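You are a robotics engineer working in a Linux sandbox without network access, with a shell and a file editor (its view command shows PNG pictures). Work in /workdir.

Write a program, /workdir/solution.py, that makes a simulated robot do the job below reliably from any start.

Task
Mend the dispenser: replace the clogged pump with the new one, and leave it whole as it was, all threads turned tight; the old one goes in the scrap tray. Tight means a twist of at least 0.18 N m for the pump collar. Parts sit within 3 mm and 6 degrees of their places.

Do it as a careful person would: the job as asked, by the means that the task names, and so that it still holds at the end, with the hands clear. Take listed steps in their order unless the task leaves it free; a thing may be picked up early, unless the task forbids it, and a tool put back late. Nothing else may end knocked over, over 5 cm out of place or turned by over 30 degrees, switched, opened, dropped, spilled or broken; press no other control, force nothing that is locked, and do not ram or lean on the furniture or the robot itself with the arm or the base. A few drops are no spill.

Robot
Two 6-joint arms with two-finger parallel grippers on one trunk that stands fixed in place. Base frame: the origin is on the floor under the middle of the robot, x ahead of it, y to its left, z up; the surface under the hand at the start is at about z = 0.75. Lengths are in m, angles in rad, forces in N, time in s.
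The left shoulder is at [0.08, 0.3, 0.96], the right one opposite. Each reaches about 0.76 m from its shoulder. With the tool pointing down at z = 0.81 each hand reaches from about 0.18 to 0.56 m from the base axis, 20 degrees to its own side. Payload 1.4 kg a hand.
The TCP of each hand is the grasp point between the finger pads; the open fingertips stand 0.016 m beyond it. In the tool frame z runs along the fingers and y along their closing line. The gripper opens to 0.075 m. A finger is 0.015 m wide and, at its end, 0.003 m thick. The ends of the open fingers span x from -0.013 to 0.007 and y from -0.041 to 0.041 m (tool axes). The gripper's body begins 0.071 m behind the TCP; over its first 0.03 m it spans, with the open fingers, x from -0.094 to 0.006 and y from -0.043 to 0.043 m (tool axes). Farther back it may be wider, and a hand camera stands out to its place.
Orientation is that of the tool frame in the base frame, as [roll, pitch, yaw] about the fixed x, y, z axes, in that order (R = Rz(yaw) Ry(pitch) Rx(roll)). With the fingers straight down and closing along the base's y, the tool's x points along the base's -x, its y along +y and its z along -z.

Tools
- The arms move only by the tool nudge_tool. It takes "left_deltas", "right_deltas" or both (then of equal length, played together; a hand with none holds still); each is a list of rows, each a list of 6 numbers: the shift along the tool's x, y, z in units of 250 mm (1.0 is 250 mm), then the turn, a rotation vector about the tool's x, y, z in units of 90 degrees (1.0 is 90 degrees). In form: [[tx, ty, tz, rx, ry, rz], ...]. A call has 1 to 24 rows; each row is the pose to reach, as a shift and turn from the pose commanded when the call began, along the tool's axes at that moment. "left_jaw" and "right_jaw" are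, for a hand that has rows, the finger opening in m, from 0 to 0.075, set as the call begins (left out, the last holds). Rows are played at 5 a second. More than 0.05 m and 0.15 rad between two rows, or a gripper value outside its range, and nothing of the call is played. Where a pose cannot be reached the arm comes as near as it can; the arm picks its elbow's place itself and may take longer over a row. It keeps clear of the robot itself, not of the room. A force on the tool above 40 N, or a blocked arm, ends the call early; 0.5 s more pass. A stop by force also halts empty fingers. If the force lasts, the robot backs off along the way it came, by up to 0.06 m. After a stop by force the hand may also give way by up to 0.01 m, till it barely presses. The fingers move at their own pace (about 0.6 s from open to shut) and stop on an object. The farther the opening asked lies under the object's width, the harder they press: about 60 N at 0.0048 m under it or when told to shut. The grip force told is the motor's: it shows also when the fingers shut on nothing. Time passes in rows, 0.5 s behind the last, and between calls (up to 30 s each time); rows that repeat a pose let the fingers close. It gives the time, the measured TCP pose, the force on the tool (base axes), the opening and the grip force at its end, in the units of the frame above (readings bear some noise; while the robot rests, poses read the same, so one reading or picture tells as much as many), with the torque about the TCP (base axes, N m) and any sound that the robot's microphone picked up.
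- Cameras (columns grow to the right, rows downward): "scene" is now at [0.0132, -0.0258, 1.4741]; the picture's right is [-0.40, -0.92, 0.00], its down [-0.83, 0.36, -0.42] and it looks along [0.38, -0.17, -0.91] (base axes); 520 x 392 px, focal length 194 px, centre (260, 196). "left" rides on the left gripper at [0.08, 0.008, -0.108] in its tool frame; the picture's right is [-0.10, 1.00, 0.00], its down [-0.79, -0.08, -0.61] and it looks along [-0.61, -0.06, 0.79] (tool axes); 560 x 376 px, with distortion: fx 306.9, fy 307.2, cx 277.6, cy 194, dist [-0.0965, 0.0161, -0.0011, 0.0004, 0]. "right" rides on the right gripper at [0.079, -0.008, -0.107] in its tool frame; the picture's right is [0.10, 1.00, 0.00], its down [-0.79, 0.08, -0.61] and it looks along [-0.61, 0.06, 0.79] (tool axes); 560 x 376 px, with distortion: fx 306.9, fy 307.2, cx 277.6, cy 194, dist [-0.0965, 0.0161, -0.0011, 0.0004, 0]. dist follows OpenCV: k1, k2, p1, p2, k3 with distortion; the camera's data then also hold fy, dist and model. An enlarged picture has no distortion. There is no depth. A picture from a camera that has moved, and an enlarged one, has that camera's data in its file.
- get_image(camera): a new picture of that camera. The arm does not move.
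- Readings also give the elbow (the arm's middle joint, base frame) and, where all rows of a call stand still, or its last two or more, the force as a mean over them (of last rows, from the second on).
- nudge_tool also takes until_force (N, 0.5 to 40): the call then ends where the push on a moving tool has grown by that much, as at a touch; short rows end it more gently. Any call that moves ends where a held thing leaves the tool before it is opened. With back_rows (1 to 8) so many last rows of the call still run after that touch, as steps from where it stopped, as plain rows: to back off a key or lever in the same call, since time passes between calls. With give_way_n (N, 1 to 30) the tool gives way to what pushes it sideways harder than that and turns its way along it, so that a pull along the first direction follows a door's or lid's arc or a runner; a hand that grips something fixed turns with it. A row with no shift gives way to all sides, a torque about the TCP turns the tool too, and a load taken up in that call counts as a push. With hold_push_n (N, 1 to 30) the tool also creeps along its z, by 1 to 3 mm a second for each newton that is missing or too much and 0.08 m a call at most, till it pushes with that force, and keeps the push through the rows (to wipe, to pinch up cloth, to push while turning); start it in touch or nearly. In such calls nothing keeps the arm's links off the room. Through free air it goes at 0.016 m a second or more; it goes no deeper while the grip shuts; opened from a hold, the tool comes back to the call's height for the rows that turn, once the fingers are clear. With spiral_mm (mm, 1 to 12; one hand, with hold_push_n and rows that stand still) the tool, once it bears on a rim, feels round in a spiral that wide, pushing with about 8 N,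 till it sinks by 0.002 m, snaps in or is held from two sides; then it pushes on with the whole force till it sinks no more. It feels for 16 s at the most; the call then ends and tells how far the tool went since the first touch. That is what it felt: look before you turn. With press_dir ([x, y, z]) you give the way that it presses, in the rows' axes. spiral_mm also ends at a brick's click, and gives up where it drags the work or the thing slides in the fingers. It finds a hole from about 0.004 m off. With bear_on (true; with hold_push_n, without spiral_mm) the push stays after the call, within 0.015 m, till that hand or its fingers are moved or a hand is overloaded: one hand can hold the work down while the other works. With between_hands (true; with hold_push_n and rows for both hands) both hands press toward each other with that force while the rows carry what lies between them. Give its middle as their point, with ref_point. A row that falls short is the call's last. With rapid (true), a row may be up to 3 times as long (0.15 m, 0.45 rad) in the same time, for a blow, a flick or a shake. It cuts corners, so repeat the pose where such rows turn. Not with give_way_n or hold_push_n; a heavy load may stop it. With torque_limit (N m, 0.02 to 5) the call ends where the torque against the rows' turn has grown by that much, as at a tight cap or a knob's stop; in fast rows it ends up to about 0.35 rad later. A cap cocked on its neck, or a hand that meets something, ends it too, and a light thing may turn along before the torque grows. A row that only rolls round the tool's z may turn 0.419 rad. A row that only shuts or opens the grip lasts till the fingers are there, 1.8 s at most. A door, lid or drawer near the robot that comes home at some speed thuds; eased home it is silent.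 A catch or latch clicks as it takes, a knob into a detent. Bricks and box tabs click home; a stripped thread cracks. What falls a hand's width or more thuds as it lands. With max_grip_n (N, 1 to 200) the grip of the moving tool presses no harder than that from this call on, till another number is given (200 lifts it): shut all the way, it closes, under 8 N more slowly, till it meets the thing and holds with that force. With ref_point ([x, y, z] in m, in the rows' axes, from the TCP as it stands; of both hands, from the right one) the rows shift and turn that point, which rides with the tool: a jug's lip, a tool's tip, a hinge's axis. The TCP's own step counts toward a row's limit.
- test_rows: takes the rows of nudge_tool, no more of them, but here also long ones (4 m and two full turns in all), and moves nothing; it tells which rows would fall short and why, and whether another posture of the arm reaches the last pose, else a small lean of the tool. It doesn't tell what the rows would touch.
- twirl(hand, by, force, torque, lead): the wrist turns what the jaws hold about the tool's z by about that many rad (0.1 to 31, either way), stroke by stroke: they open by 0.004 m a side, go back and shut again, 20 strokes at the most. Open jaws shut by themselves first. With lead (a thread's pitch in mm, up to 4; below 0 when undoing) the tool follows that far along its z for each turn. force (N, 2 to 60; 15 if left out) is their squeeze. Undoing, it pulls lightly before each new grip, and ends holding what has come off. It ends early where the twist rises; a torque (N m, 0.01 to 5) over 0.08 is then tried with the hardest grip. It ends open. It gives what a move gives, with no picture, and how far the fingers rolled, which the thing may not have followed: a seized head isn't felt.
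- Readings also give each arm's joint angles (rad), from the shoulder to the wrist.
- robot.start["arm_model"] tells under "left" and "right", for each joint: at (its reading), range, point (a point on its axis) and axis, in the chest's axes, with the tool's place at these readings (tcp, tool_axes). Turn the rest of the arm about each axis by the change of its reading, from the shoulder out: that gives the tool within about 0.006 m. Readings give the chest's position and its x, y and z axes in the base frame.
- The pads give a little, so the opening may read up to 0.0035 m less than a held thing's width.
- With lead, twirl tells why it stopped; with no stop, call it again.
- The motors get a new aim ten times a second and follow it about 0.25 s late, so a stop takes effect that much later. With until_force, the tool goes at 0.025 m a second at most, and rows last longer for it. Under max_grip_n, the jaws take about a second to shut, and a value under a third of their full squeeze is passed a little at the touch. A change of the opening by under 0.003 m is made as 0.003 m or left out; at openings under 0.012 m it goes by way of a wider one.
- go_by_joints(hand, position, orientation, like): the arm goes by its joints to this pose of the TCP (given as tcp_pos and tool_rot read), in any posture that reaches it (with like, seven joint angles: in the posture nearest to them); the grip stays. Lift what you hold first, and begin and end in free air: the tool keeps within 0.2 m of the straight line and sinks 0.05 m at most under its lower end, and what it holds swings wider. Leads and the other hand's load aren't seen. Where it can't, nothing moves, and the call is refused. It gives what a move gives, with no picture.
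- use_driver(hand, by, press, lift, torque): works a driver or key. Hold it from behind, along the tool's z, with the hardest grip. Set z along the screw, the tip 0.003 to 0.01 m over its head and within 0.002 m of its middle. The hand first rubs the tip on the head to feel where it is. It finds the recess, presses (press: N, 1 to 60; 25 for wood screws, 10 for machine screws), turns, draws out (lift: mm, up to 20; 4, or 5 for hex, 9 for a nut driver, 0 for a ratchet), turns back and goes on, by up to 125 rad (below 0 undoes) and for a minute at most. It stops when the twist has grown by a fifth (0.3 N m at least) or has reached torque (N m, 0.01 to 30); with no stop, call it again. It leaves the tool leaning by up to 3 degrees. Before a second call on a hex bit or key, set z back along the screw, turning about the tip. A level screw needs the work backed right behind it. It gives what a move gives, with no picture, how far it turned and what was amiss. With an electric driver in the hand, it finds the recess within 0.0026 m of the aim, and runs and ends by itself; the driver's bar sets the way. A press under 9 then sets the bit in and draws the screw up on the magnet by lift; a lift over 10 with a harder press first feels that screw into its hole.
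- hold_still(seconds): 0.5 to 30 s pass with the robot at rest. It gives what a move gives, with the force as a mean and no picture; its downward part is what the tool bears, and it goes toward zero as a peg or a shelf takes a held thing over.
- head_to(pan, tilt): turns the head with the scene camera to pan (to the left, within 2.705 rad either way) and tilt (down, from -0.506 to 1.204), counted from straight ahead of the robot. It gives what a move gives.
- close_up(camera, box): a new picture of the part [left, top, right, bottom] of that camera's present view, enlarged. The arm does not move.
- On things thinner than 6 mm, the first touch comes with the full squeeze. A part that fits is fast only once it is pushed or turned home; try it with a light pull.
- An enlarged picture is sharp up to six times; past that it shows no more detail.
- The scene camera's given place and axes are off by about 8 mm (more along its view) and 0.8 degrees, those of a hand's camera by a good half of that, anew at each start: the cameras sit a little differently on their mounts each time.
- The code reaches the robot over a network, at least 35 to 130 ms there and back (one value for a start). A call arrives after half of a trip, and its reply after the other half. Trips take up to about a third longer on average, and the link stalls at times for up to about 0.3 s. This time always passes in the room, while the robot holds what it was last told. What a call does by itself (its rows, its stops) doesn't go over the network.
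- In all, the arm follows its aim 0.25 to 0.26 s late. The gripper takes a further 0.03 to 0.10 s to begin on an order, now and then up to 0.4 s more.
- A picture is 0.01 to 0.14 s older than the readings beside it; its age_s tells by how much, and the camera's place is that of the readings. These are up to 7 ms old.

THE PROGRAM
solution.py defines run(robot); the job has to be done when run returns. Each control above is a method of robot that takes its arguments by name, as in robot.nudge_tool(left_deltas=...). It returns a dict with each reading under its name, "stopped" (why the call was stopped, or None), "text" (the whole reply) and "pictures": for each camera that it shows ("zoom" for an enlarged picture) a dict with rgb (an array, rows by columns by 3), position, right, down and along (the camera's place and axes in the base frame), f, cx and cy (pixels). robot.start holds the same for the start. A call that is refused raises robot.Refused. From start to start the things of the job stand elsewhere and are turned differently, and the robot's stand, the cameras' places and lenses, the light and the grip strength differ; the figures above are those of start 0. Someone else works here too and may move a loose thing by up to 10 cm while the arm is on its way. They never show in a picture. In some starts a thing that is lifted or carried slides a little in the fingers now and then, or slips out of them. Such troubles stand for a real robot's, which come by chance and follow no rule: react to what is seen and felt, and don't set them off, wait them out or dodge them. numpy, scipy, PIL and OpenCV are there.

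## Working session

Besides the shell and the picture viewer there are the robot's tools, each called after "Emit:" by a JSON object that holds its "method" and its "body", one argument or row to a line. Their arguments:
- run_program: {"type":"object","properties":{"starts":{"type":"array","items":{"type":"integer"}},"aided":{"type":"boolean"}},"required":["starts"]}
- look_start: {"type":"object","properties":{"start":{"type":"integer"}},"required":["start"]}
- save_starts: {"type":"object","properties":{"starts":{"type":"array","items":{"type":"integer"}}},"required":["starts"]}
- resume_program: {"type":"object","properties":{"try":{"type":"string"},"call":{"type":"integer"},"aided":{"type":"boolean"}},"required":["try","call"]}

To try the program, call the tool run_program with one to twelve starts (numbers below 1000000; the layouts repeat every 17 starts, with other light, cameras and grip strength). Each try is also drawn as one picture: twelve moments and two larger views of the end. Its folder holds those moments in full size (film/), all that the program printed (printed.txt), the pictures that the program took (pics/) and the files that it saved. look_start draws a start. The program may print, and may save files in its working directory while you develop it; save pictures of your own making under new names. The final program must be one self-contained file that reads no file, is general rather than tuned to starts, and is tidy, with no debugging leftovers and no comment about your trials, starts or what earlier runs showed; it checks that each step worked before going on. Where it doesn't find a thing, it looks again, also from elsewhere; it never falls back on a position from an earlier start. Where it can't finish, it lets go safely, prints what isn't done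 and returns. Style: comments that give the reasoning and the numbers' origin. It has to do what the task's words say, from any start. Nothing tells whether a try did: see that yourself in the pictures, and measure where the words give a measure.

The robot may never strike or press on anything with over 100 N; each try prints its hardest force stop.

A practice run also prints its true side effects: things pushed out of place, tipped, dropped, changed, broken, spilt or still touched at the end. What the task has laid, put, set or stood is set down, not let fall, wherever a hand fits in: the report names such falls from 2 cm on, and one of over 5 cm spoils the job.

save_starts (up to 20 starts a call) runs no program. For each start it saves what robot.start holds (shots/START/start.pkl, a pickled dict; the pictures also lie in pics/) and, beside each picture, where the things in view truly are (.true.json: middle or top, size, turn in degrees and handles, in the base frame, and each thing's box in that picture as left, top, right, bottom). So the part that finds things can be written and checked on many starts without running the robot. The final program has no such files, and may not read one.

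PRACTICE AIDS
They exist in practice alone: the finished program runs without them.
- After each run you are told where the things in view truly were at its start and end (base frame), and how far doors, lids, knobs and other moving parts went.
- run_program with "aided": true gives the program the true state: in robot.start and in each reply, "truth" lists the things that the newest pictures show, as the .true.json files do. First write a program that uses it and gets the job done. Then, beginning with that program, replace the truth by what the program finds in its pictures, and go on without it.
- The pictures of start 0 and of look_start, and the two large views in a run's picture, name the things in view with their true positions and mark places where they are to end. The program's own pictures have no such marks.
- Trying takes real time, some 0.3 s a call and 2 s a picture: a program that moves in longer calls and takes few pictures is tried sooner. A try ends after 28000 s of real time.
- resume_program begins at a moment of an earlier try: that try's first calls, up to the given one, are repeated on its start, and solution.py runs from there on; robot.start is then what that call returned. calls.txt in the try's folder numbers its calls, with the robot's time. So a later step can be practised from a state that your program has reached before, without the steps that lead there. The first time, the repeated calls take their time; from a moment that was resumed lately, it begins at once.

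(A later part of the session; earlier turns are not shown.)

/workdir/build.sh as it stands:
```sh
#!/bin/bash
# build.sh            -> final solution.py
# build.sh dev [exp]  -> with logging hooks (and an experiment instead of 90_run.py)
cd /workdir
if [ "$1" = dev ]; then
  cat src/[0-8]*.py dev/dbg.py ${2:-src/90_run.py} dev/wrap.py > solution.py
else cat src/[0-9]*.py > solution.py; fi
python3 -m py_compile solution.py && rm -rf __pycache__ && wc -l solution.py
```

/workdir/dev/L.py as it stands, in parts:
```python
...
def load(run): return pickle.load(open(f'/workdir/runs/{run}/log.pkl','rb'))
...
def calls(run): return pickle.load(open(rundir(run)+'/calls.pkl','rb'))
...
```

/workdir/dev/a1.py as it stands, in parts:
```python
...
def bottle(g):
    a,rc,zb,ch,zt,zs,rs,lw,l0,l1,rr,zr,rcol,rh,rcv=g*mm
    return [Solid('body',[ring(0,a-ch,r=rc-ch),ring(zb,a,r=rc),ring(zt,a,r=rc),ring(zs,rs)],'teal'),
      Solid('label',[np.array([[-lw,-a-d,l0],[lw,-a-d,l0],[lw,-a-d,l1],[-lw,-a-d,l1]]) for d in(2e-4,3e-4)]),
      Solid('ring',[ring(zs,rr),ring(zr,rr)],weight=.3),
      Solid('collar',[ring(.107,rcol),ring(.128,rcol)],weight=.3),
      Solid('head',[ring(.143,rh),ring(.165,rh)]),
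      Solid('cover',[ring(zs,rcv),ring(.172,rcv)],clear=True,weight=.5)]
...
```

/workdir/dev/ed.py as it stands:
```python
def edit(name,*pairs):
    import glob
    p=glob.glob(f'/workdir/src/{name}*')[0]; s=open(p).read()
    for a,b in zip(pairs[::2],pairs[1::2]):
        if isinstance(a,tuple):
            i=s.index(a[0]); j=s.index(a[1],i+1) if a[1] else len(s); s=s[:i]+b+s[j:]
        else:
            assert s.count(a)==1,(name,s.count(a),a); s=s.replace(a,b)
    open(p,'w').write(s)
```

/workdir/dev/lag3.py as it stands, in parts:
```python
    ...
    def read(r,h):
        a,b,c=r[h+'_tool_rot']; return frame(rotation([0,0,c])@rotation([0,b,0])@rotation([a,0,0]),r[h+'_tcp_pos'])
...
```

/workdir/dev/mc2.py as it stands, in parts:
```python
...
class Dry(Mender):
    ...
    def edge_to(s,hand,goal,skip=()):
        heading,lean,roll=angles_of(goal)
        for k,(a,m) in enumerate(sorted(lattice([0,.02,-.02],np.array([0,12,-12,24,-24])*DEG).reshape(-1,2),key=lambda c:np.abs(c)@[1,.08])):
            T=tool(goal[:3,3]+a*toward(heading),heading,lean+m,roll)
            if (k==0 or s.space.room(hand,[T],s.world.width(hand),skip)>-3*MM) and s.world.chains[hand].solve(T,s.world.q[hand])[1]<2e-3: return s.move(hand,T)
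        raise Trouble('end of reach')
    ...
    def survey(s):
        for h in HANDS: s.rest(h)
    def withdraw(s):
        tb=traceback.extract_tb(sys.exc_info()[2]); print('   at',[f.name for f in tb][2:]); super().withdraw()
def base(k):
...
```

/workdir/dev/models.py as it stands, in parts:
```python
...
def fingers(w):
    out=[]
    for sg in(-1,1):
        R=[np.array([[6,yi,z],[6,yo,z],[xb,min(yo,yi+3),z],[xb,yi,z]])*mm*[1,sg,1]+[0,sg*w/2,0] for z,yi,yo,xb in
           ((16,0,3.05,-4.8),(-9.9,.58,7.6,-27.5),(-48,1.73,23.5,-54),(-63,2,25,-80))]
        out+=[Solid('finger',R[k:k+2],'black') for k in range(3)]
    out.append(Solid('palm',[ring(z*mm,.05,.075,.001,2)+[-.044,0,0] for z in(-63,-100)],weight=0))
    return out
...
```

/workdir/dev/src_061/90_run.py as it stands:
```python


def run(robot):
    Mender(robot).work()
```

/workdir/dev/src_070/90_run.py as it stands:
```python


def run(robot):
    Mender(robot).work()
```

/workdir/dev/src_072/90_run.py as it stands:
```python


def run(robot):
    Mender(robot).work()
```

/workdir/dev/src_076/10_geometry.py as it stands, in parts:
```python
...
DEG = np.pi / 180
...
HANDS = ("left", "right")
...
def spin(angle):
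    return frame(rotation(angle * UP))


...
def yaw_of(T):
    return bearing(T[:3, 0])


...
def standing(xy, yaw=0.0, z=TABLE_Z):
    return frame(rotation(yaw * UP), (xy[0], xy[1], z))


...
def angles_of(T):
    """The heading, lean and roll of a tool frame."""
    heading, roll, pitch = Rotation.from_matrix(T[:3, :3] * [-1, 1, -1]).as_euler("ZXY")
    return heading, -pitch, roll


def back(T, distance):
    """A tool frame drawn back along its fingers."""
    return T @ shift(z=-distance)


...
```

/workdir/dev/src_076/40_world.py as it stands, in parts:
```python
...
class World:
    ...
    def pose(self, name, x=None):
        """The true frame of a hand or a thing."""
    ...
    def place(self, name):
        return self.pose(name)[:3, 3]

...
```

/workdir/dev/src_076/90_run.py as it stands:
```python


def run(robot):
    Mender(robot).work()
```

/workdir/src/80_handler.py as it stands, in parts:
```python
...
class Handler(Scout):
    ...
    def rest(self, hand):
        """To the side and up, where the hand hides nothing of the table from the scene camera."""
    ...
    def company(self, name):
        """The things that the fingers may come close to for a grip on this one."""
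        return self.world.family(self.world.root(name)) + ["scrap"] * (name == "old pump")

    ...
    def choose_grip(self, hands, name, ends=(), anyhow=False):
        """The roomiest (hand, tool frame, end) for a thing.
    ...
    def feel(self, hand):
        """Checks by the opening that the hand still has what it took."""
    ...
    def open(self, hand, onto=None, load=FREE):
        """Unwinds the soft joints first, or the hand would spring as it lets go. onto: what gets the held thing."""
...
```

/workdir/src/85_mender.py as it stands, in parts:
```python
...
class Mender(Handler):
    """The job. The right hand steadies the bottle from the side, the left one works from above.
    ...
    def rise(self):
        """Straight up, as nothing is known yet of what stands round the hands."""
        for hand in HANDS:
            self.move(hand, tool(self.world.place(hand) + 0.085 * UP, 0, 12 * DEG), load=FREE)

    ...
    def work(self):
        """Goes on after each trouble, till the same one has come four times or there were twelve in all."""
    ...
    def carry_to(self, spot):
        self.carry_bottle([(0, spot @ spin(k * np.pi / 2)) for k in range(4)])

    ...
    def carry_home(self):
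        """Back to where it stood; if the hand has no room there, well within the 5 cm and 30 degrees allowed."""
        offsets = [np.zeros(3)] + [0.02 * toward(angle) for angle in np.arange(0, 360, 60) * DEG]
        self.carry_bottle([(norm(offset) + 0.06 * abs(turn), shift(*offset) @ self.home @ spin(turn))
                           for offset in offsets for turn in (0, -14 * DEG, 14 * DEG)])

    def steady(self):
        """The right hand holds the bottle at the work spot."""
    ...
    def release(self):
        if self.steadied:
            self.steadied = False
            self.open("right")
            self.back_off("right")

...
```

View /workdir/runs/077_start0/film.png

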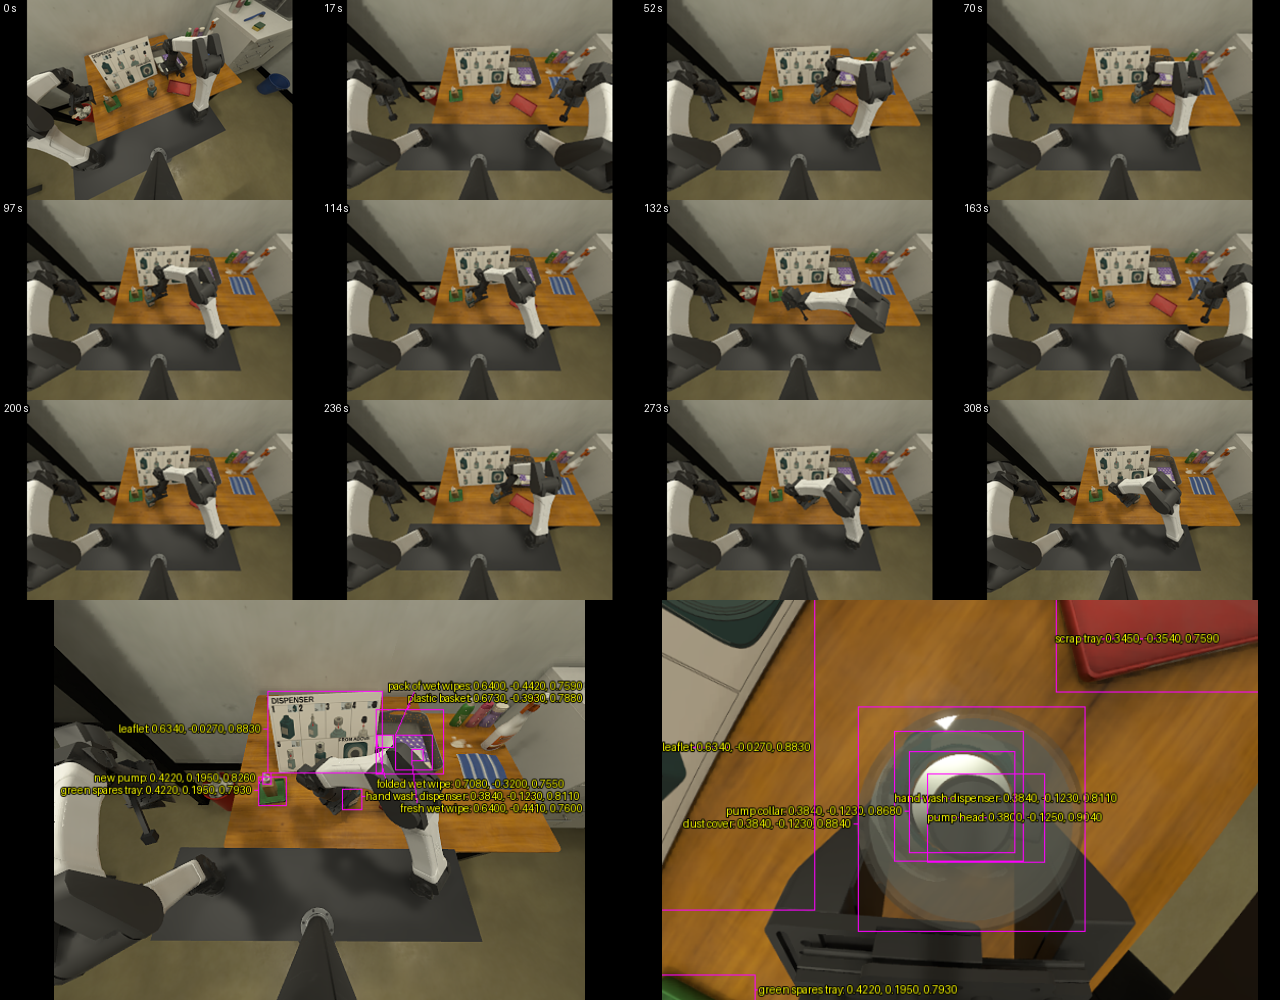

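```bash
cd /workdir; cut -c1-230 runs/077_start0/log.txt | sed -n '/#120 look/,$p' | grep -v "^ #[0-9]* t[0-9]* nudge . [12]x" | uniq -w 12 | head -60; echo; cut -c1-230 runs/077_start8/log.txt | grep "look\|>>\|LOWER\|=" | uniq -w 12 | sed -n 1,70p
```

```text
 #120 look right x1.0 z2 0 bottle 0.30/-3 old pump 0.12/-2 collar 0.29/-1 head 0.25/-3 cover 0.15/-6
>> set_down right @120 t198
 #129 look right x1.0 z2 0 bottle 0.40/-2 old pump 0.00/0 collar 0.71/18 head 0.76/44 cover 0.41/3
 #130 look right x1.0 z2 0 bottle 0.16/-4 old pump 0.33/-1 collar 0.27/0 head 0.00/-5 cover 0.18/-6
LOWER -0.2
 #148 look right x1.0 z2 1 bottle 0.33/-4 old pump 0.00/0 collar 0.70/18 head 0.34/1 cover 0.92/45
 #150 t243 nudge r 7x[4.7, -0.5, -40.4, -0.1, 0.5, -0.2]  p [409.4, -148.0, 859.4] F [-0.1, 1.0, -0.7] Mz -0.02 w 74.7 g 0 
 #151 look right x1.2 z2 1 bottle 0.15/-13 old pump 0.00/0 collar 0.61/18 head 0.61/25 cover 0.99/44
>> withdraw  @151 t243
!! TROUBLE the right hand has no free way [('carry_bottle', 1940), ('rest', 1520), ('travel', 1235), ('route', 1135), ('best', 956)]
 #154 t248 nudge r 8x[29.5, -1.6, -48.5, 0.2, 0.4, 0.4]  p [409.0, -148.6, 916.7] F [-0.4, 0.3, -0.6] Mz 0.01 w 74.7 g 0 
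 #155 t253 nudge r 13x[-96.7, -270.1, -122.4, -2.7, -49.4, -29.0]  p [259.2, -418.7, 1001.6] F [0.1, -0.7, 1.0] Mz -0.03 w 74.7 g 0 
>> survey  @155 t253
 #158 t255 head_ l  {'pan': 0, 'tilt': 1.1} p [259.5, 419.3, 999.4] F [0.1, 0.2, 0.6] Mz -0.02 w 24.0 g 0 
 #161 look scene x3.8 z2 2 scrap 0.91/133
 #162 look scene x3.8 z2 1 spares 0.95/59 new pump 0.84/32
 #163 look scene x3.8 z2 0 bottle 0.71/21 old pump 0.00/0 collar 0.91/17 head 0.92/20 cover 0.59/9
    = bottle est [392.3, -124.5, 750.0] yaw -55 tilt 0.0 TRUE(#163) [0.384, -0.125, 0.81] z [0.75, 0.871] yaw -56.0 tilt 0
    = spares est [428.7, 196.3, 750.0] yaw 9 tilt 0.0 TRUE(#163) [0.422, 0.195, 0.793] z [0.75, 0.836] yaw -82.0 tilt 0
    = scrap est [355.4, -356.0, 750.0] yaw 53 tilt 0.1 TRUE(#163) [0.345, -0.354, 0.759] z [0.75, 0.768] yaw -127.0 tilt 0
>> carry_bottle  @163 t255
 #164 t264 nudge r 24x[102.8, 325.3, 41.2, -7.2, 23.4, -145.0] {'right_jaw': 0.075} p [350.4, -83.4, 938.3] F [-1.8, -2.5, -0.3] Mz -0.01 w 74.7 g 0 
 #165 t266 nudge r 5x[-6.9, -11.7, 20.4, 4.1, 12.9, -10.0] {'right_jaw': 0.075} p [357.7, -75.5, 916.6] F [-0.4, 0.4, 0.5] Mz -0.01 w 74.7 g 0 
 #166 look right x1.6 z2 3 bottle 0.60/14 old pump 0.00/0 collar 0.62/18 head 0.90/56 cover 0.68/17
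 #167 t273 nudge r 6x[4.3, -2.6, 56.3, -0.7, -0.6, -0.3] {'right_jaw': 0.075} p [376.2, -97.6, 868.3] F [-0.7, -1.4, 0.5] Mz 0.0 w 74.7 g 0 
 #168 look right x1.4 z2 2 bottle 0.28/-11 old pump 0.00/0 collar 0.59/18 head 0.57/31 cover 1.00/44
 #170 look right x2.0 z2 0 bottle 0.20/-20 old pump 0.00/0 collar 0.53/24 head 0.50/37 cover 0.99/48
 #173 t282 nudge r 3x[0.4, 0.8, 10.6, -0.4, 0.0, -0.3]  p [385.1, -112.8, 838.1] F [0.3, 0.8, 1.6] Mz 0.01 w 74.7 g 0 
 #174 t283 nudge r 3x[0.4, -1.0, 11.8, -0.4, 0.1, -0.5]  p [388.3, -116.5, 827.4] F [-0.2, -0.4, 0.0] Mz -0.02 w 74.7 g 0 
 #175 look right x1.6 z2 2 bottle 0.23/-10 old pump 0.00/0 collar 0.65/28 head 0.38/12 cover 0.56/12
 #182 look right x1.0 z2 11 bottle 0.15/-14 old pump 0.00/0 collar 0.38/-1 head 0.47/12 cover 0.15/-14
 #183 look right x1.0 z2 0 bottle 0.20/-7 old pump 0.21/-1 collar 0.18/-4 head 0.05/-7 cover 0.27/-4
 #184 look right x1.0 z2 12 bottle 0.14/-14 old pump 0.00/0 collar 0.32/-3 head 0.46/13 cover 0.20/-12
 #185 look right x1.0 z2 11 bottle 0.13/-14 old pump 0.00/0 collar 0.43/0 head 0.44/11 cover 0.17/-15
>> withdraw  @185 t292
!! TROUBLE the bottle is not where it was [('carry_bottle', 1937), ('lift', 1668), ('inspect', 1644), ('must_see', 1327)]
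>> park right @186 t305
>> set_down right @186 t305
>> survey  @186 t305
Traceback (most recent call last):
  File "solution.py", line 2536, in run
    m.carry_home(); m.rest('right'); break
    ~~~~~~~~~~~~^^
  File "solution.py", line 1953, in carry_home
    self.carry_bottle([(norm(offset) + 0.06 * abs(turn), shift(*offset) @ self.home @ spin(turn))
    ~~~~~~~~~~~~~~~~~^^^^^^^^^^^^^^^^^^^^^^^^^^^^^^^^^^^^^^^^^^^^^^^^^^^^^^^^^^^^^^^^^^^^^^^^^^^^
  File "solution.py", line 2503, in g
    r=f(self,*a,**k)
  File "solution.py", line 1937, in carry_bottle
    self.lift(hand)
    ~~~~~~~~~^^^^^^
  File "solution.py", line 1668, in lift
    self.inspect(hand)
    ~~~~~~~~~~~~^^^^^^
  File "solution.py", line 1644, in inspect
    self.must_see(hand, name)
    ~~~~~~~~~~~~~^^^^^^^^^^^^
  File "solution.py", line 1327, in must_see
    raise Trouble(f"the {name} is not where it was")

>> survey  @2 t3
>> locate scene scrap @7 t9
 #10 look scene x3.6 z2 1 scrap 0.19/-32
    = scrap est [345.0, -360.9, 750.0] yaw 93 tilt 0.0 TRUE(#10) [0.332, -0.357, 0.759] z [0.75, 0.768] yaw -88.0 tilt 0
>> locate scene spares @10 t9
 #13 look scene x4.6 z2 0 spares 0.21/-16 new pump 0.94/45
    = spares est [416.8, 167.3, 750.0] yaw 33 tilt 0.0 TRUE(#13) [0.409, 0.167, 0.793] z [0.75, 0.836] yaw -57.0 tilt 0
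>> locate scene bottle @13 t9
 #16 look scene x4.7 z2 8 bottle 0.03/-25 old pump 0.00/0 collar 0.05/-11 head 0.26/-7 cover 0.19/-9
    = bottle est [349.7, -72.7, 750.0] yaw 8 tilt 0.0 TRUE(#16) [0.341, -0.074, 0.81] z [0.75, 0.871] yaw -81.0 tilt 0
 #18 look left x2.1 z2 1 spares 0.99/60 new pump 0.93/63
    = bottle est [348.1, -72.9, 750.0] yaw 8 tilt 0.0 TRUE(#19) [0.341, -0.074, 0.81] z [0.75, 0.871] yaw -81.0 tilt 0
    = spares est [412.1, 168.8, 750.0] yaw 33 tilt 0.0 TRUE(#19) [0.409, 0.167, 0.793] z [0.75, 0.836] yaw -57.0 tilt 0
    = scrap est [341.1, -359.8, 750.0] yaw 93 tilt 0.0 TRUE(#19) [0.332, -0.357, 0.759] z [0.75, 0.768] yaw -88.0 tilt 0
>> steady  @19 t32
>> carry_bottle  @19 t32
 #21 look right x1.6 z2 2 bottle 0.51/9 old pump 0.00/0 collar 0.67/17 head 0.76/45 cover 0.72/23
 #23 look right x1.4 z2 0 bottle 0.41/-1 old pump 0.00/0 collar 0.58/16 head 0.44/14 cover 1.00/45
 #25 look right x1.8 z2 1 bottle 0.26/-15 old pump 0.00/0 collar 0.54/18 head 0.30/0 cover 1.00/54
 #31 look right x1.5 z2 0 bottle 0.16/-19 old pump 0.00/0 collar 0.37/5 head 0.28/0 cover 0.36/1
 #41 look right x1.0 z2 3 bottle 0.28/-7 old pump 0.00/0 collar 0.56/10 head 0.42/18 cover 0.94/55
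 #42 look right x1.0 z2 1 bottle 0.18/-6 old pump 0.00/-3 collar 0.29/-2 head 0.09/-3 cover 0.14/-5
>> set_down right @42 t74
 #49 look right x1.0 z2 0 bottle 0.11/-13 old pump 0.00/0 collar 0.51/10 head 0.40/7 cover 0.96/60
 #50 look right x1.0 z2 0 bottle 0.18/-4 old pump 0.00/-3 collar 0.31/-1 head 0.08/-3 cover 0.16/-6
LOWER 2.1
 #70 look right x1.0 z2 0 bottle 0.07/-15 old pump 0.00/0 collar 0.51/10 head 0.41/8 cover 0.86/53
 #73 look right x1.3 z2 4 bottle 0.26/-12 old pump 0.00/0 collar 0.58/16 head 0.46/16 cover 0.98/52
    = bottle est [359.9, 50.5, 750.0] yaw 35 tilt 0.0 TRUE(#75) [0.357, 0.045, 0.81] z [0.75, 0.871] yaw -54.0 tilt 0
 #77 look right x1.2 z2 6 bottle 0.81/34 old pump 0.92/6 collar 0.96/16 head 0.62/11 cover 0.70/17
 #79 look right x1.0 z2 2 bottle 0.83/36 old pump 0.87/7 collar 0.87/13 head 0.46/4 cover 0.82/15
 #81 look right x1.4 z2 4 bottle 0.92/64 old pump 0.62/2 collar 0.69/8 head 0.74/8 cover 0.95/10
 #86 look right x1.2 z2 1 bottle 0.88/65 old pump 0.00/0 collar 0.54/4 head 0.71/6 cover 0.74/7
 #94 look right x1.0 z2 1 bottle 0.90/41 old pump 0.00/0 collar 0.79/6 head 0.69/5 cover 0.85/6
    = bottle est [354.4, 46.9, 750.0] yaw 37 tilt 0.0 TRUE(#94) [0.357, 0.045, 0.811] z [0.75, 0.871] yaw -54.0 tilt 0
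>> release  @94 t155
>> carry_bottle  @100 t171
 #102 look right x1.5 z2 0 bottle 0.58/13 old pump 0.00/0 collar 0.63/18 head 0.73/43 cover 0.73/23
 #104 look right x1.5 z2 1 bottle 0.33/-7 old pump 0.00/0 collar 0.61/16 head 0.46/17 cover 0.97/44
 #106 look right x1.7 z2 0 bottle 0.17/-19 old pump 0.00/0 collar 0.54/17 head 0.29/-2 cover 1.00/50
 #111 look right x1.5 z2 1 bottle 0.11/-22 old pump 0.00/0 collar 0.48/12 head 0.35/2 cover 0.82/18
 #120 look right x1.0 z2 4 bottle 0.14/-12 old pump 0.00/0 collar 0.54/10 head 0.39/6 cover 0.93/58
 #121 look right x1.0 z2 0 bottle 0.15/-5 old pump 0.00/-3 collar 0.39/0 head 0.13/-2 cover 0.14/-6
>> set_down right @121 t205
 #127 look right x1.0 z2 0 bottle 0.25/-8 old pump 0.00/0 collar 0.56/10 head 0.40/16 cover 0.97/57
 #128 look right x1.0 z2 0 bottle 0.16/-4 old pump 0.00/-3 collar 0.31/-1 head 0.12/-3 cover 0.09/-7
LOWER -2.5
 #150 look right x1.0 z2 1 bottle 0.22/-9 old pump 0.00/0 collar 0.58/11 head 0.37/9 cover 0.55/23
 #153 look right x1.4 z2 3 bottle 0.27/-11 old pump 0.00/0 collar 0.49/11 head 0.80/55 cover 0.45/10
    = bottle est [347.9, -66.8, 749.9] yaw 8 tilt 0.0 TRUE(#154) [0.348, -0.069, 0.81] z [0.75, 0.871] yaw -83.0 tilt 0
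```

```bash
cd /workdir/dev; cat > /tmp/e.py <<'E'
from ed import edit
edit('80', '''    def inspect(self, hand):
        """Checks that the hand still has what it took, and sees how that lies in the fingers."""
        self.feel(hand)
''', '''    def overhead(self, camera):
        """Whether a camera's hand leans back on the bottle. It is then too close over the cover to be of use."""
        return self.fingers_at.get(camera) == "bottle" and angles_of(self.world.pose(camera))[1] < 0

    def see(self, camera, *names, **options):
        return None if self.overhead(camera) else super().see(camera, *names, **options)

    def inspect(self, hand):
        """Checks that the hand still has what it took, and sees how that lies in the fingers."""
        self.feel(hand)
        if self.overhead(hand):
            return
''')
edit('80', '''        self.edge_to(hand, back(self.world.pose(hand), 0.04), self.company(self.fingers_at[hand]))
''', '''        way = 0.1 if self.overhead(hand) else 0.04  # the fingertips are then 11 cm under the cover's top
        self.edge_to(hand, back(self.world.pose(hand), way), self.company(self.fingers_at[hand]))
''')
E
PYTHONPATH=. python3 /tmp/e.py; cat > exp_back.py <<'E'
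def run(robot):
    m=Mender(robot); m.rise(); m.survey()
    m.carry_to(standing((0.292,0.08),45*DEG))
    m.rest('right'); m.home=None; m.steadied=False
    print('placed',m.world.place('bottle'),yaw_of(m.world.pose('bottle'))/DEG)
    for k in range(2):
        try:
            m.steady(); m.release(); m.rest('right'); break
        except Trouble as e: print('T',e); m.withdraw(); m.survey()
    for k in range(2):
        try:
            m.carry_home(); m.rest('right'); break
        except Trouble as e: print('T',e); m.withdraw(); m.survey()
E
cat > /tmp/why.py <<'E'
import sys
sys.argv=['x']
src=open('/workdir/dev/mc2.py').read().split("if __name__")[0]
exec(src)
for k in (0,1,6,7,8,12,13,15):
    m=base(k); w=m.world
    try:
        T=w.pose('bottle'); spot=standing((0.292,0.08),45*DEG)
        hand,goal,end=m.choose_grip(HANDS,'bottle',[(0, spot @ spin(k * np.pi / 2)) for k in range(4)])
        print(k,T[:2,3].round(2),hand,np.array(angles_of(goal)).round(2)/DEG//1)
    except Trouble as e: print(k,e)
E
OMP_NUM_THREADS=1 python3 /tmp/why.py
```

```text
0 [ 0.38 -0.12] right [-57. -25.   0.]
1 [0.42 0.02] right [-53. -30.   0.]
6 [0.41 0.06] left [ 83. -30.   0.]
7 [0.3  0.17] left [ 25. -25.   0.]
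8 [ 0.34 -0.08] right [-82. -30.  -0.]
12 there is no room to take the bottle
13 there is no room to take the bottle
15 [0.4  0.17] left [ 53. -25.   0.]
```

```bash
cd /workdir; cat > dev/exp_back.py <<'E'
def run(robot):
    m=Mender(robot); m.rise(); m.survey()
    m.carry_to(standing((0.292,0.08),45*DEG))
    m.rest('right'); m.home=None; m.steadied=False
    print('placed',m.world.place('bottle'),yaw_of(m.world.pose('bottle'))/DEG)
    m.rise=lambda:None
    m.work()
E
./build.sh dev dev/exp_back.py
```

```text
2548 solution.py
```

Emit:
{"method": "run_program", "body": {
  "starts": [0,1,6,15],
  "aided": true
}}

```text
start 0: the program ran to its end; ended at 1155 s after 883 calls; force stops 0; side effects: none; picture: runs/078_start0/film.png
truly, at the start (base frame, m): hand wash dispenser middle [0.384, -0.127, 0.81], turned -57.0 degrees; new pump middle [0.422, 0.195, 0.826], turned -82.0 degrees; pump head middle [0.38, -0.129, 0.904], turned -57.0 degrees; pump collar middle [0.384, -0.127, 0.867], turned -57.0 degrees; dust cover middle [0.384, -0.127, 0.884], turned -57.0 degrees; disp scrap top [0.345, -0.354, 0.754], turned -127.0 degrees; scrap tray middle [0.345, -0.354, 0.759], turned -127.0 degrees; green spares tray middle [0.422, 0.195, 0.793], turned -82.0 degrees; crumpled wet wipe middle [0.594, -0.326, 0.762], its own corners [[0.528, -0.287, 0.778], [0.56, -0.363, 0.753], [0.63, -0.38, 0.77], [0.619, -0.283, 0.753]], 54% lying open; pack of wet wipes middle [0.64, -0.442, 0.759]; plastic basket middle [0.673, -0.393, 0.788], turned -90.0 degrees; folded wet wipe middle [0.708, -0.32, 0.755], its own corners [[0.675, -0.282, 0.753], [0.674, -0.282, 0.753], [0.675, -0.283, 0.754], [0.676, -0.282, 0.754]], 27% lying open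; leaflet middle [0.634, -0.027, 0.883], turned -85.0 degrees
truly, at the end (base frame, m): hand wash dispenser middle [0.285, 0.083, 0.81], turned -33.0 degrees; new pump middle [0.285, 0.083, 0.839], turned -132.0 degrees; pump head middle [0.283, 0.079, 0.904], turned -31.0 degrees; pump collar middle [0.285, 0.083, 0.867], turned -59.0 degrees; dust cover middle [0.285, 0.083, 0.884], turned -93.0 degrees; clogged pump middle [0.34, -0.352, 0.764], turned -39.0 degrees; disp scrap top [0.345, -0.354, 0.754], turned -127.0 degrees; scrap tray middle [0.345, -0.354, 0.759], turned -127.0 degrees; green spares tray middle [0.421, 0.195, 0.793], turned -82.0 degrees; crumpled wet wipe middle [0.594, -0.326, 0.762], its own corners [[0.528, -0.287, 0.778], [0.56, -0.363, 0.753], [0.63, -0.38, 0.77], [0.619, -0.283, 0.753]], 54% lying open
placed [0.29 0.08 0.75] -46.152998985931454
the dispenser is mended

start 1: the program ran to its end; ended at 1157 s after 878 calls; force stops 0; side effects: none; picture: runs/078_start1/film.png
truly, at the start (base frame, m): hand wash dispenser middle [0.407, 0.029, 0.81], turned -51.0 degrees; new pump middle [0.49, 0.33, 0.826], turned -56.0 degrees; pump head middle [0.404, 0.027, 0.904], turned -51.0 degrees; pump collar middle [0.407, 0.029, 0.867], turned -51.0 degrees; dust cover middle [0.407, 0.029, 0.884], turned -51.0 degrees; disp scrap top [0.433, -0.36, 0.754], turned -69.0 degrees; scrap tray middle [0.433, -0.36, 0.759], turned -69.0 degrees; green spares tray middle [0.49, 0.33, 0.793], turned -56.0 degrees; crumpled wet wipe middle [0.694, -0.226, 0.762], its own corners [[0.628, -0.187, 0.778], [0.66, -0.263, 0.753], [0.73, -0.28, 0.77], [0.719, -0.183, 0.753]], 54% lying open; fresh wet wipe middle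 [0.74, -0.341, 0.76], its own corners [[0.664, -0.322, 0.76], [0.665, -0.36, 0.76], [0.815, -0.36, 0.76], [0.814, -0.322, 0.76]], 65% lying open; pack of wet wipes middle [0.74, -0.342, 0.759]; plastic basket middle [0.773, -0.293, 0.788], turned -90.0 degrees; leaflet middle [0.75, 0.085, 0.883], turned -85.0 degrees; folded wet wipe middle [0.808, -0.22, 0.755], its own corners [[0.775, -0.182, 0.753], [0.774, -0.182, 0.753], [0.775, -0.183, 0.754], [0.776, -0.182, 0.754]], 27% lying open; dish cloth middle [0.643, -0.642, 0.751], its own corners [[0.548, -0.543, 0.751], [0.543, -0.731, 0.751], [0.731, -0.738, 0.751], [0.737, -0.55, 0.751]], 100% lying open
truly, at the end (base frame, m): hand wash dispenser middle [0.283, 0.078, 0.81], turned -31.0 degrees; new pump middle [0.283, 0.078, 0.839], turned -58.0 degrees; pump head middle [0.281, 0.074, 0.904], turned -30.0 degrees; pump collar middle [0.283, 0.078, 0.867], turned -23.0 degrees; dust cover middle [0.283, 0.078, 0.884], turned -41.0 degrees; clogged pump middle [0.438, -0.361, 0.764], turned -179.0 degrees; disp scrap top [0.433, -0.36, 0.754], turned -69.0 degrees; scrap tray middle [0.433, -0.36, 0.759], turned -69.0 degrees; green spares tray middle [0.489, 0.33, 0.793], turned -56.0 degrees
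truly, parts that move: spray bottle trigger turns from 0 (shut) to 20 (open) degrees: -0 at the start, -0 to -0 on the way, -0 at the end
placed [0.29 0.08 0.75] 45.19118047531146
the left hand was stopped: out of reach; looking again
the left hand is not clear of the bottle; looking again
the dispenser is mended

start 6: the program ran to its end; ended at 1106 s after 809 calls; force stops 0; side effects: none; picture: runs/078_start6/film.png
truly, at the start (base frame, m): hand wash dispenser middle [0.408, 0.053, 0.81], turned -99.0 degrees; new pump middle [0.451, 0.292, 0.826], turned -67.0 degrees; pump head middle [0.404, 0.054, 0.904], turned -99.0 degrees; pump collar middle [0.408, 0.053, 0.867], turned -99.0 degrees; dust cover middle [0.408, 0.053, 0.884], turned -99.0 degrees; disp scrap top [0.37, -0.369, 0.754], turned -59.0 degrees; green spares tray middle [0.451, 0.292, 0.793], turned -67.0 degrees; scrap tray middle [0.37, -0.369, 0.759], turned -59.0 degrees; crumpled wet wipe middle [0.644, -0.276, 0.762], its own corners [[0.578, -0.237, 0.778], [0.61, -0.313, 0.753], [0.68, -0.33, 0.77], [0.669, -0.233, 0.753]], 54% lying open; fresh wet wipe middle [0.69, -0.391, 0.76], its own corners [[0.614, -0.372, 0.76], [0.615, -0.41, 0.76], [0.765, -0.41, 0.76], [0.764, -0.372, 0.76]], 65% lying open; pack of wet wipes middle [0.69, -0.392, 0.759]; leaflet middle [0.678, 0.12, 0.883], turned -93.0 degrees; plastic basket middle [0.723, -0.343, 0.788], turned -90.0 degrees; folded wet wipe middle [0.758, -0.27, 0.755], its own corners [[0.725, -0.232, 0.753], [0.724, -0.232, 0.753], [0.725, -0.233, 0.754], [0.726, -0.232, 0.754]], 27% lying open
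truly, at the end (base frame, m): hand wash dispenser middle [0.284, 0.086, 0.81], turned -121.0 degrees; new pump middle [0.285, 0.086, 0.839], turned -72.0 degrees; pump head middle [0.281, 0.088, 0.904], turned -119.0 degrees; pump collar middle [0.284, 0.086, 0.867], turned -148.0 degrees; dust cover middle [0.284, 0.086, 0.884], turned -154.0 degrees; clogged pump middle [0.374, -0.366, 0.764], turned 37.0 degrees; disp scrap top [0.369, -0.369, 0.754], turned -59.0 degrees; scrap tray middle [0.369, -0.369, 0.759], turned -59.0 degrees; green spares tray middle [0.45, 0.292, 0.793], turned -67.0 degrees
placed [0.29 0.08 0.75] -44.18804423725121
the dispenser is mended

start 15: the program ran to its end; ended at 1105 s after 819 calls; force stops 0; side effects: none; picture: runs/078_start15/film.png
truly, at the start (base frame, m): hand wash dispenser middle [0.394, 0.18, 0.81], turned -31.0 degrees; new pump middle [0.465, 0.445, 0.826], turned -74.0 degrees; pump head middle [0.392, 0.176, 0.904], turned -31.0 degrees; pump collar middle [0.394, 0.18, 0.867], turned -31.0 degrees; dust cover middle [0.394, 0.18, 0.884], turned -31.0 degrees; clogged pump middle [0.394, 0.18, 0.839], turned -31.0 degrees; disp scrap top [0.43, -0.233, 0.754], turned -79.0 degrees; scrap tray middle [0.43, -0.233, 0.759], turned -79.0 degrees; green spares tray middle [0.465, 0.445, 0.793], turned -74.0 degrees; leaflet middle [0.68, 0.179, 0.883], turned -86.0 degrees; fresh wet wipe middle [0.69, -0.241, 0.76], its own corners [[0.614, -0.222, 0.76], [0.615, -0.26, 0.76], [0.765, -0.26, 0.76], [0.764, -0.222, 0.76]], 65% lying open; pack of wet wipes middle [0.69, -0.242, 0.759]; crumpled wet wipe middle [0.644, -0.126, 0.762], its own corners [[0.578, -0.087, 0.778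], [0.61, -0.163, 0.753], [0.68, -0.18, 0.77], [0.669, -0.083, 0.753]], 54% lying open; dish cloth middle [0.593, -0.542, 0.751], its own corners [[0.498, -0.443, 0.751], [0.493, -0.631, 0.751], [0.681, -0.638, 0.751], [0.687, -0.45, 0.751]], 100% lying open; plastic basket middle [0.723, -0.193, 0.788], turned -90.0 degrees; folded wet wipe middle [0.758, -0.12, 0.755], its own corners [[0.725, -0.082, 0.753], [0.724, -0.082, 0.753], [0.725, -0.083, 0.754], [0.726, -0.082, 0.754]], 27% lying open
truly, at the end (base frame, m): hand wash dispenser middle [0.307, 0.073, 0.81], turned -31.0 degrees; new pump middle [0.308, 0.072, 0.839], turned -89.0 degrees; pump head middle [0.305, 0.068, 0.904], turned -30.0 degrees; pump collar middle [0.307, 0.073, 0.867], turned -79.0 degrees; dust cover middle [0.307, 0.073, 0.884], turned -60.0 degrees; clogged pump middle [0.431, -0.238, 0.764], turned -8.0 degrees; disp scrap top [0.43, -0.234, 0.754], turned -80.0 degrees; green spares tray middle [0.464, 0.444, 0.793], turned -74.0 degrees; scrap tray middle [0.43, -0.234, 0.759], turned -80.0 degrees; dish cloth middle [0.593, -0.542, 0.751], its own corners [[0.498, -0.443, 0.751], [0.493, -0.631, 0.751], [0.681, -0.638, 0.751], [0.687, -0.45, 0.751]], 100% lying open
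truly, parts that move: spray bottle trigger turns from 0 (shut) to 20 (open) degrees: -0 at the start, -0 to -0 on the way, -0 at the end
placed [0.29 0.08 0.75] -44.552172859425504
the dispenser is mended
```

```bash
cd /workdir; grep -n "TROUBLE" runs/078_start1/log.txt | cut -c1-300; n=$(grep -n "TROUBLE" runs/078_start1/log.txt | head -1 | cut -d: -f1); sed -n "$((n-22)),$((n+45))p" runs/078_start1/log.txt | uniq -w 12 | cut -c1-330; for s in 0 6 15; do grep ">> carry_bottle" -A3 runs/078_start$s/log.txt | grep -c .; done
```

```text
212:!! TROUBLE the left hand was stopped: out of reach [('strip', 1796), ('take_off', 2047), ('steady', 1973), ('carry_to', 1953), ('carry_bottle', 1948), ('set_down', 1721), ('back_off', 1704), ('edge_to', 1213), ('move', 1201), ('play', 1630), ('play', 1181)]
219:!! TROUBLE the left hand is not clear of the bottle [('rest', 1515)]
 #99 t145 nudge l 2x[-22.5, 4.9, -14.3, -1.0, 0.2, 2.0]  p [379.0, 167.7, 856.9] F [-3.7, -0.1, -3.8] Mz 0.0 w 57.7 g 35 
 #100 t146 nudge l 2x[0.0, 0.0, 0.0, 0.0, 0.0, 0.0]  p [379.2, 167.8, 857.1] F [-1.0, -0.6, -4.1] Mz 0.02 w 57.7 g 35 
 #101 t146 nudge l 1x[-3.2, -1.4, 2.0, 0.0, 0.0, -0.1]  p [379.7, 167.8, 854.9] F [-0.1, 0.6, -4.1] Mz 0.01 w 57.7 g 35 
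 #102 t147 nudge l 2x[-3.2, -1.2, 2.8, 0.3, -0.1, 0.0]  p [382.7, 168.4, 851.1] F [-1.4, -0.5, -4.0] Mz -0.02 w 57.7 g 35 
 #103 t148 nudge l 2x[-0.9, 0.1, 4.2, 0.4, -0.4, 0.2]  p [381.7, 168.6, 845.6] F [0.7, -0.2, -3.8] Mz -0.02 w 57.7 g 35 
 #104 t149 nudge l 2x[-1.4, -0.6, 3.8, -0.1, 0.0, 0.1]  p [381.2, 168.6, 842.7] F [-2.5, 0.6, -3.8] Mz 0.03 w 57.7 g 35 
 #105 t150 nudge l 2x[-1.8, -0.9, 3.6, -0.0, 0.2, -0.2]  p [383.2, 167.5, 839.9] F [-0.2, 0.5, -3.8] Mz 0.0 w 57.7 g 35 
 #106 t151 nudge l 2x[-1.1, 1.1, 4.0, -0.3, 0.3, -0.2]  p [380.8, 169.1, 836.2] F [1.2, -0.4, -2.1] Mz 0.05 w 57.7 g 35 
 #107 t152 nudge l 2x[-1.8, -1.5, 3.6, -0.1, 0.1, 0.0]  p [380.5, 167.4, 834.2] F [-2.1, 1.3, -2.4] Mz -0.05 w 57.7 g 34 
 #108 t153 nudge l 2x[-2.9, -0.4, 3.1, 0.1, -0.0, 0.0]  p [381.0, 167.2, 834.0] F [-2.2, 1.6, -0.3] Mz -0.04 w 57.7 g 35 
 #109 t154 nudge l 2x[-2.7, 0.1, 3.2, 0.1, -0.4, 0.1]  p [381.0, 166.9, 834.1] F [0.8, -0.3, 0.0] Mz -0.03 w 57.7 g 35 
 #110 t155 nudge l 2x[-2.8, 0.3, 3.2, 0.2, -0.5, 0.1]  p [381.0, 167.8, 834.0] F [1.2, 0.4, 2.7] Mz -0.04 w 57.7 g 35 
 #111 t156 nudge l 2x[-2.3, -0.4, 3.4, 0.0, -0.5, 0.4]  p [380.3, 166.8, 834.0] F [5.2, 0.8, 4.6] Mz -0.1 w 57.7 g 35 
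LOWER 5.2
 #112 t157 nudge l 2x[1.7, 0.7, -8.6, -0.6, -0.6, -0.4]  p [381.0, 168.2, 834.0] F [-3.7, -0.3, -2.3] Mz 0.06 w 57.7 g 35 
 #113 t159 nudge l 1x[0.0, 0.0, 0.0, 0.0, 0.0, 0.0] {'max_grip_n': 3, 'left_jaw': 0.0} p [380.7, 167.2, 833.9] F [-0.5, 0.2, 0.2] Mz -0.01 w 58.0 g 7 
 #114 t160 nudge l 2x[-9.2, -1.3, 6.5, -0.1, -1.6, 0.0]  p [381.8, 167.4, 833.6] F [0.7, -0.3, 2.7] Mz -0.07 w 58.0 g 7 
 #115 t160 nudge l 1x[-4.5, -0.6, 3.4, -0.1, -0.8, 0.0]  p [382.5, 168.7, 833.0] F [-0.4, -0.2, 5.2] Mz 0.01 w 58.0 g 7 
 #116 t161 nudge l 2x[10.4, 2.1, -10.6, 0.1, 2.1, -0.4]  p [381.6, 168.4, 833.9] F [-2.3, 0.2, -1.3] Mz -0.01 w 58.0 g 7 
 #117 t162 nudge l 1x[0.0, 0.0, 0.0, 0.0, 0.0, 0.0] {'left_jaw': 0.075} p [381.6, 168.8, 833.6] F [-0.3, -0.8, -0.8] Mz -0.01 w 75.0 g 0 
 #120 t165 nudge l 12x[6.2, 8.5, -97.7, 0.4, -11.5, -0.4]  p [413.4, 189.0, 912.2] F [0.2, -0.4, 0.1] Mz 0.0 w 75.0 g 0 left hand out of reach, approached as far as the arm can: row 10 (row 10: joint 4 at its end (1 is at the shoulder); short by 0.008 m and 0.017 rad)
>> withdraw  @120 t165
!! TROUBLE the left hand was stopped: out of reach [('strip', 1796), ('take_off', 2047), ('steady', 1973), ('carry_to', 1953), ('carry_bottle', 1948), ('set_down', 1721), ('back_off', 1704), ('edge_to', 1213), ('move', 1201), ('play', 1630), ('play', 1181)]
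 #121 t166 nudge l 1x[-0.0, 0.0, 0.0, -0.0, 0.0, 0.0]  p [413.3, 188.9, 912.1] F [0.1, -0.3, -0.6] Mz -0.04 w 75.0 g 0 
 #122 t167 nudge l 1x[0.0, 0.0, 0.0, 0.0, 0.0, 0.0] {'left_jaw': 0.075} p [413.3, 188.9, 912.2] F [-0.4, -0.7, 0.6] Mz 0.03 w 75.0 g 0 
 #126 t170 nudge l 12x[24.3, 8.7, -89.9, 0.6, -24.5, -0.5]  p [415.7, 192.1, 988.6] F [0.9, -0.6, 0.3] Mz 0.03 w 75.0 g 0 left hand out of reach, approached as far as the arm can: row 9 (row 9: joint 4 at its end (1 is at the shoulder); short by 0.012 m and 0.035 rad)
 #127 t170 nudge r 1x[2.1, 1.2, 0.7, -0.2, 0.2, -0.8]  p [259.2, -419.0, 1001.6] F [1.0, -1.4, 0.8] Mz -0.02 w 75.0 g 0 
>> survey  @127 t170
>> withdraw  @127 t170
!! TROUBLE the left hand is not clear of the bottle [('rest', 1515)]
 #128 t171 nudge l 1x[0.1, -0.1, 0.1, -0.0, 0.0, 0.0]  p [415.3, 191.9, 988.5] F [0.4, -1.1, 0.6] Mz 0.02 w 75.0 g 0 
 #129 t172 nudge l 1x[0.0, 0.0, 0.0, 0.0, 0.0, 0.0] {'left_jaw': 0.075} p [415.3, 191.9, 988.5] F [1.6, -1.0, 0.7] Mz -0.06 w 75.0 g 0 
 #132 t174 nudge l 6x[2.2, 3.4, -38.5, 0.2, -12.4, -0.2]  p [411.6, 189.8, 1027.3] F [0.7, -0.2, -0.6] Mz -0.04 w 75.0 g 0 
 #133 t177 nudge l 12x[-3.9, 266.9, 46.9, 5.7, -4.7, 3.9]  p [260.9, 417.2, 998.8] F [1.8, 1.7, 2.4] Mz 0.06 w 75.0 g 0 
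 #134 t178 nudge r 1x[-0.0, 0.0, -0.0, 0.0, 0.0, 0.0]  p [259.5, -419.1, 1001.4] F [0.2, -0.6, -0.2] Mz 0.02 w 75.0 g 0 
>> survey  @134 t178
 #135 t178 nudge l 1x[0.0, 0.0, 0.0, 0.0, -0.0, -0.0]  p [260.1, 417.7, 998.7] F [0.6, -0.3, 0.6] Mz 0.04 w 75.0 g 0 
 #136 t179 nudge r 1x[0.0, 0.0, 0.0, 0.0, 0.0, 0.0]  p [259.5, -419.0, 1001.4] F [-0.2, -1.5, -0.1] Mz 0.0 w 75.0 g 0 
 #137 t180 head_ l  {'pan': 0, 'tilt': 1.1} p [260.1, 417.7, 998.7] F [-0.3, 0.7, 0.6] Mz 0.06 w 75.0 g 0 
 #140 look scene x4.9 z2 0 scrap 0.84/144
 #141 look scene x4.9 z2 0 spares 0.95/73 new pump 0.87/43
 #142 look scene x4.9 z2 1 bottle 0.63/19 old pump 0.00/0 collar 0.86/22 head 0.68/18 cover 0.66/16
    = bottle est [368.3, 161.0, 750.0] yaw 35 tilt 0.0 TRUE(#142) [0.362, 0.155, 0.81] z [0.75, 0.871] yaw -54.0 tilt 0
    = spares est [496.6, 334.2, 750.0] yaw 33 tilt 0.0 TRUE(#142) [0.49, 0.33, 0.793] z [0.75, 0.836] yaw -56.0 tilt 0
    = scrap est [437.2, -360.6, 750.0] yaw 111 tilt 0.1 TRUE(#142) [0.433, -0.36, 0.759] z [0.75, 0.768] yaw -69.0 tilt 0
>> take_off cover @142 t180
>> steady  @142 t180
 #143 t188 nudge r 24x[233.0, 472.2, 5.7, -31.4, -14.7, -56.7] {'right_jaw': 0.075} p [294.7, 110.3, 909.0] F [-0.3, 0.2, -0.1] Mz 0.01 w 75.0 g 0 
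 #144 t188 nudge r 1x[0.0, 0.0, 0.0, 0.0, 0.0, 0.0] {'right_jaw': 0.075} p [294.3, 110.4, 909.1] F [-0.5, 0.0, 0.2] Mz 0.0 w 75.0 g 0 
 #145 look right x1.2 z2 13 bottle 0.78/40 old pump 0.75/4 collar 0.76/9 head 0.50/7 cover 0.66/12
 #146 t196 nudge r 19x[8.1, 16.2, 63.3, -0.1, -37.6, 0.9] {'right_jaw': 0.075} p [311.2, 121.6, 838.3] F [1.1, -0.3, 0.2] Mz -0.01 w 75.0 g 0 
 #147 look right x1.1 z2 14 bottle 0.86/59 old pump 0.71/2 collar 0.54/2 head 0.46/4 cover 0.84/17
 #148 t198 nudge r 2x[-5.3, -7.1, 10.3, -0.3, -1.2, -0.8]  p [322.4, 131.5, 833.2] F [-0.7, -1.7, 0.6] Mz -0.03 w 75.0 g 0 
 #149 look right x1.4 z2 1 bottle 0.86/64 old pump 0.62/2 collar 0.32/0 head 0.64/3 cover 0.56/3
 #150 t199 nudge r 1x[-1.0, -1.5, 3.0, -0.1, 0.1, -0.1]  p [326.0, 133.0, 834.1] F [0.2, -1.7, 0.0] Mz -0.03 w 75.0 g 0 
 #151 t200 nudge r 2x[0.5, -0.4, 8.3, -0.3, 0.0, -0.0]  p [333.1, 137.3, 833.2] F [-0.9, 0.2, 0.5] Mz -0.02 w 75.0 g 0 
 #152 t202 nudge r 3x[1.8, 0.2, 10.1, 0.0, 0.3, 0.0]  p [341.0, 142.5, 831.5] F [-0.7, -0.7, 0.3] Mz 0.0 w 75.0 g 0 
 #153 t203 nudge r 3x[2.3, 0.5, 10.5, -0.0, 0.0, -0.0]  p [348.5, 148.4, 826.8] F [-1.3, -1.8, 1.7] Mz -0.04 w 75.0 g 0 
 #154 look right x1.1 z2 2 bottle 0.84/66 old pump 0.00/0 collar 0.67/3 head 0.74/6 cover 0.70/8
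 #155 t204 nudge r 1x[-0.8, -1.1, -1.6, -0.1, -0.3, -0.2]  p [348.6, 149.0, 826.2] F [-0.1, 0.8, 0.6] Mz -0.02 w 75.0 g 0 
 #156 t205 nudge r 1x[-0.6, -1.1, -0.9, -0.1, -0.3, 0.0]  p [347.6, 148.4, 826.0] F [-0.1, -2.4, 2.3] Mz 0.05 w 75.0 g 0 
 #157 t206 nudge r 1x[-1.0, -1.2, 0.3, 0.2, 0.1, 0.3]  p [349.6, 147.1, 826.3] F [-0.4, 2.0, -1.3] Mz -0.06 w 75.0 g 0 
 #158 t207 nudge r 1x[-0.6, 1.0, -0.5, 0.2, 0.1, 0.1]  p [348.8, 146.5, 824.6] F [0.3, 0.3, -0.6] Mz -0.06 w 75.0 g 0 
 #159 t208 nudge r 1x[0.0, 0.0, 0.0, 0.0, 0.0, 0.0] {'max_grip_n': 40, 'right_jaw': 0.0} p [348.4, 146.8, 824.4] F [-0.9, -1.3, -0.2] Mz 0.02 w 57.0 g 40 
 #160 t209 nudge r 2x[13.9, -2.3, -2.9, -0.1, 2.3, -1.2]  p [348.1, 146.6, 823.7] F [0.2, 1.8, 1.9] Mz -0.01 w 57.0 g 40 
 #161 t210 nudge r 2x[14.1, -2.0, -2.3, -0.0, 2.3, -1.2]  p [347.8, 146.8, 823.3] F [-0.1, 0.8, 2.0] Mz -0.03 w 57.0 g 39 
 #162 t211 nudge r 2x[14.2, -1.7, -1.7, 0.0, 2.3, -1.2]  p [346.5, 147.4, 822.6] F [1.3, 0.9, 4.3] Mz 0.02 w 57.0 g 39 
 #163 t212 nudge r 2x[7.1, -0.7, -0.6, 0.0, 1.1, -0.6]  p [347.0, 147.0, 822.3] F [-1.0, -0.5, 5.3] Mz 0.02 w 57.0 g 39 
14
14
14
```

```bash
cd /workdir; python3 - <<'E'
import pickle
C=pickle.load(open('runs/078_start1/calls.pkl','rb'))
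for n in (118,119,120,123,124,125,126):
    name,kw,r=C[n-1]; d=kw.get('left_deltas'); print(n,name,len(d),[round(float(v),4) for v in d[-1]],r['text'][:400].replace('\n',' | ') if name=='test_rows' else r.get('left_joint angles'))
import glob,collections
c=collections.Counter()
for f in glob.glob('runs/07[0-8]*/log.txt'):
    for l in open(f):
        if 'out of reach' in l and 'TROUBLE' in l: print(f,l[:200])
E
```

```text
118 test_rows 5 [0.0258, 0.0362, -0.3769, 0.0058, 0.0103, -0.0024] left hand would fall short: row 3, 4, 5 (row 3: joint 4 at its end (1 is at the shoulder); short by 0.006 m and 0.0 rad; no clear posture reaches the last pose from here; it does with the tool turned by [-0.175, -0.14, 0.122] rad about the base axes)
119 test_rows 5 [0.0248, 0.0341, -0.3907, 0.0044, -0.1277, -0.0045] every row is in reach
120 nudge_tool 12 [0.0248, 0.0341, -0.3907, 0.0044, -0.1277, -0.0045] [0.164, 0.773, 0.0, 1.122, 1.534, 1.424, 0.794]
123 test_rows 5 [0.0224, 0.0333, -0.3335, 0.0147, 0.0101, 0.0009] left hand would fall short: row 1, 2, 3, 4, 5 (row 1: joint 4 at its end (1 is at the shoulder); short by 0.015 m and 0.0 rad; no clear posture reaches the last pose from here; it does with the tool turned by [-0.035, -0.262, 0.035] rad about the base axes)
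124 test_rows 5 [0.0218, 0.033, -0.3784, 0.0082, -0.2704, -0.0051] left hand would fall short: row 4, 5 (row 4: joint 4 at its end (1 is at the shoulder); short by 0.021 m and 0.087 rad; no clear posture reaches the last pose from here; it does with the tool turned by [-0.209, -0.157, -0.035] rad about the base axes)
125 test_rows 5 [0.0971, 0.035, -0.3596, 0.0064, -0.2726, -0.0052] every row is in reach
126 nudge_tool 12 [0.0971, 0.035, -0.3596, 0.0064, -0.2726, -0.0052] [0.253, 0.525, 0.0, 1.129, 1.525, 1.662, 0.899]
runs/078_start1/log.txt !! TROUBLE the left hand was stopped: out of reach [('strip', 1796), ('take_off', 2047), ('steady', 1973), ('carry_to', 1953), ('carry_bottle', 1948), ('set_down', 1721), ('back_off', 1704), ('edge_to
```

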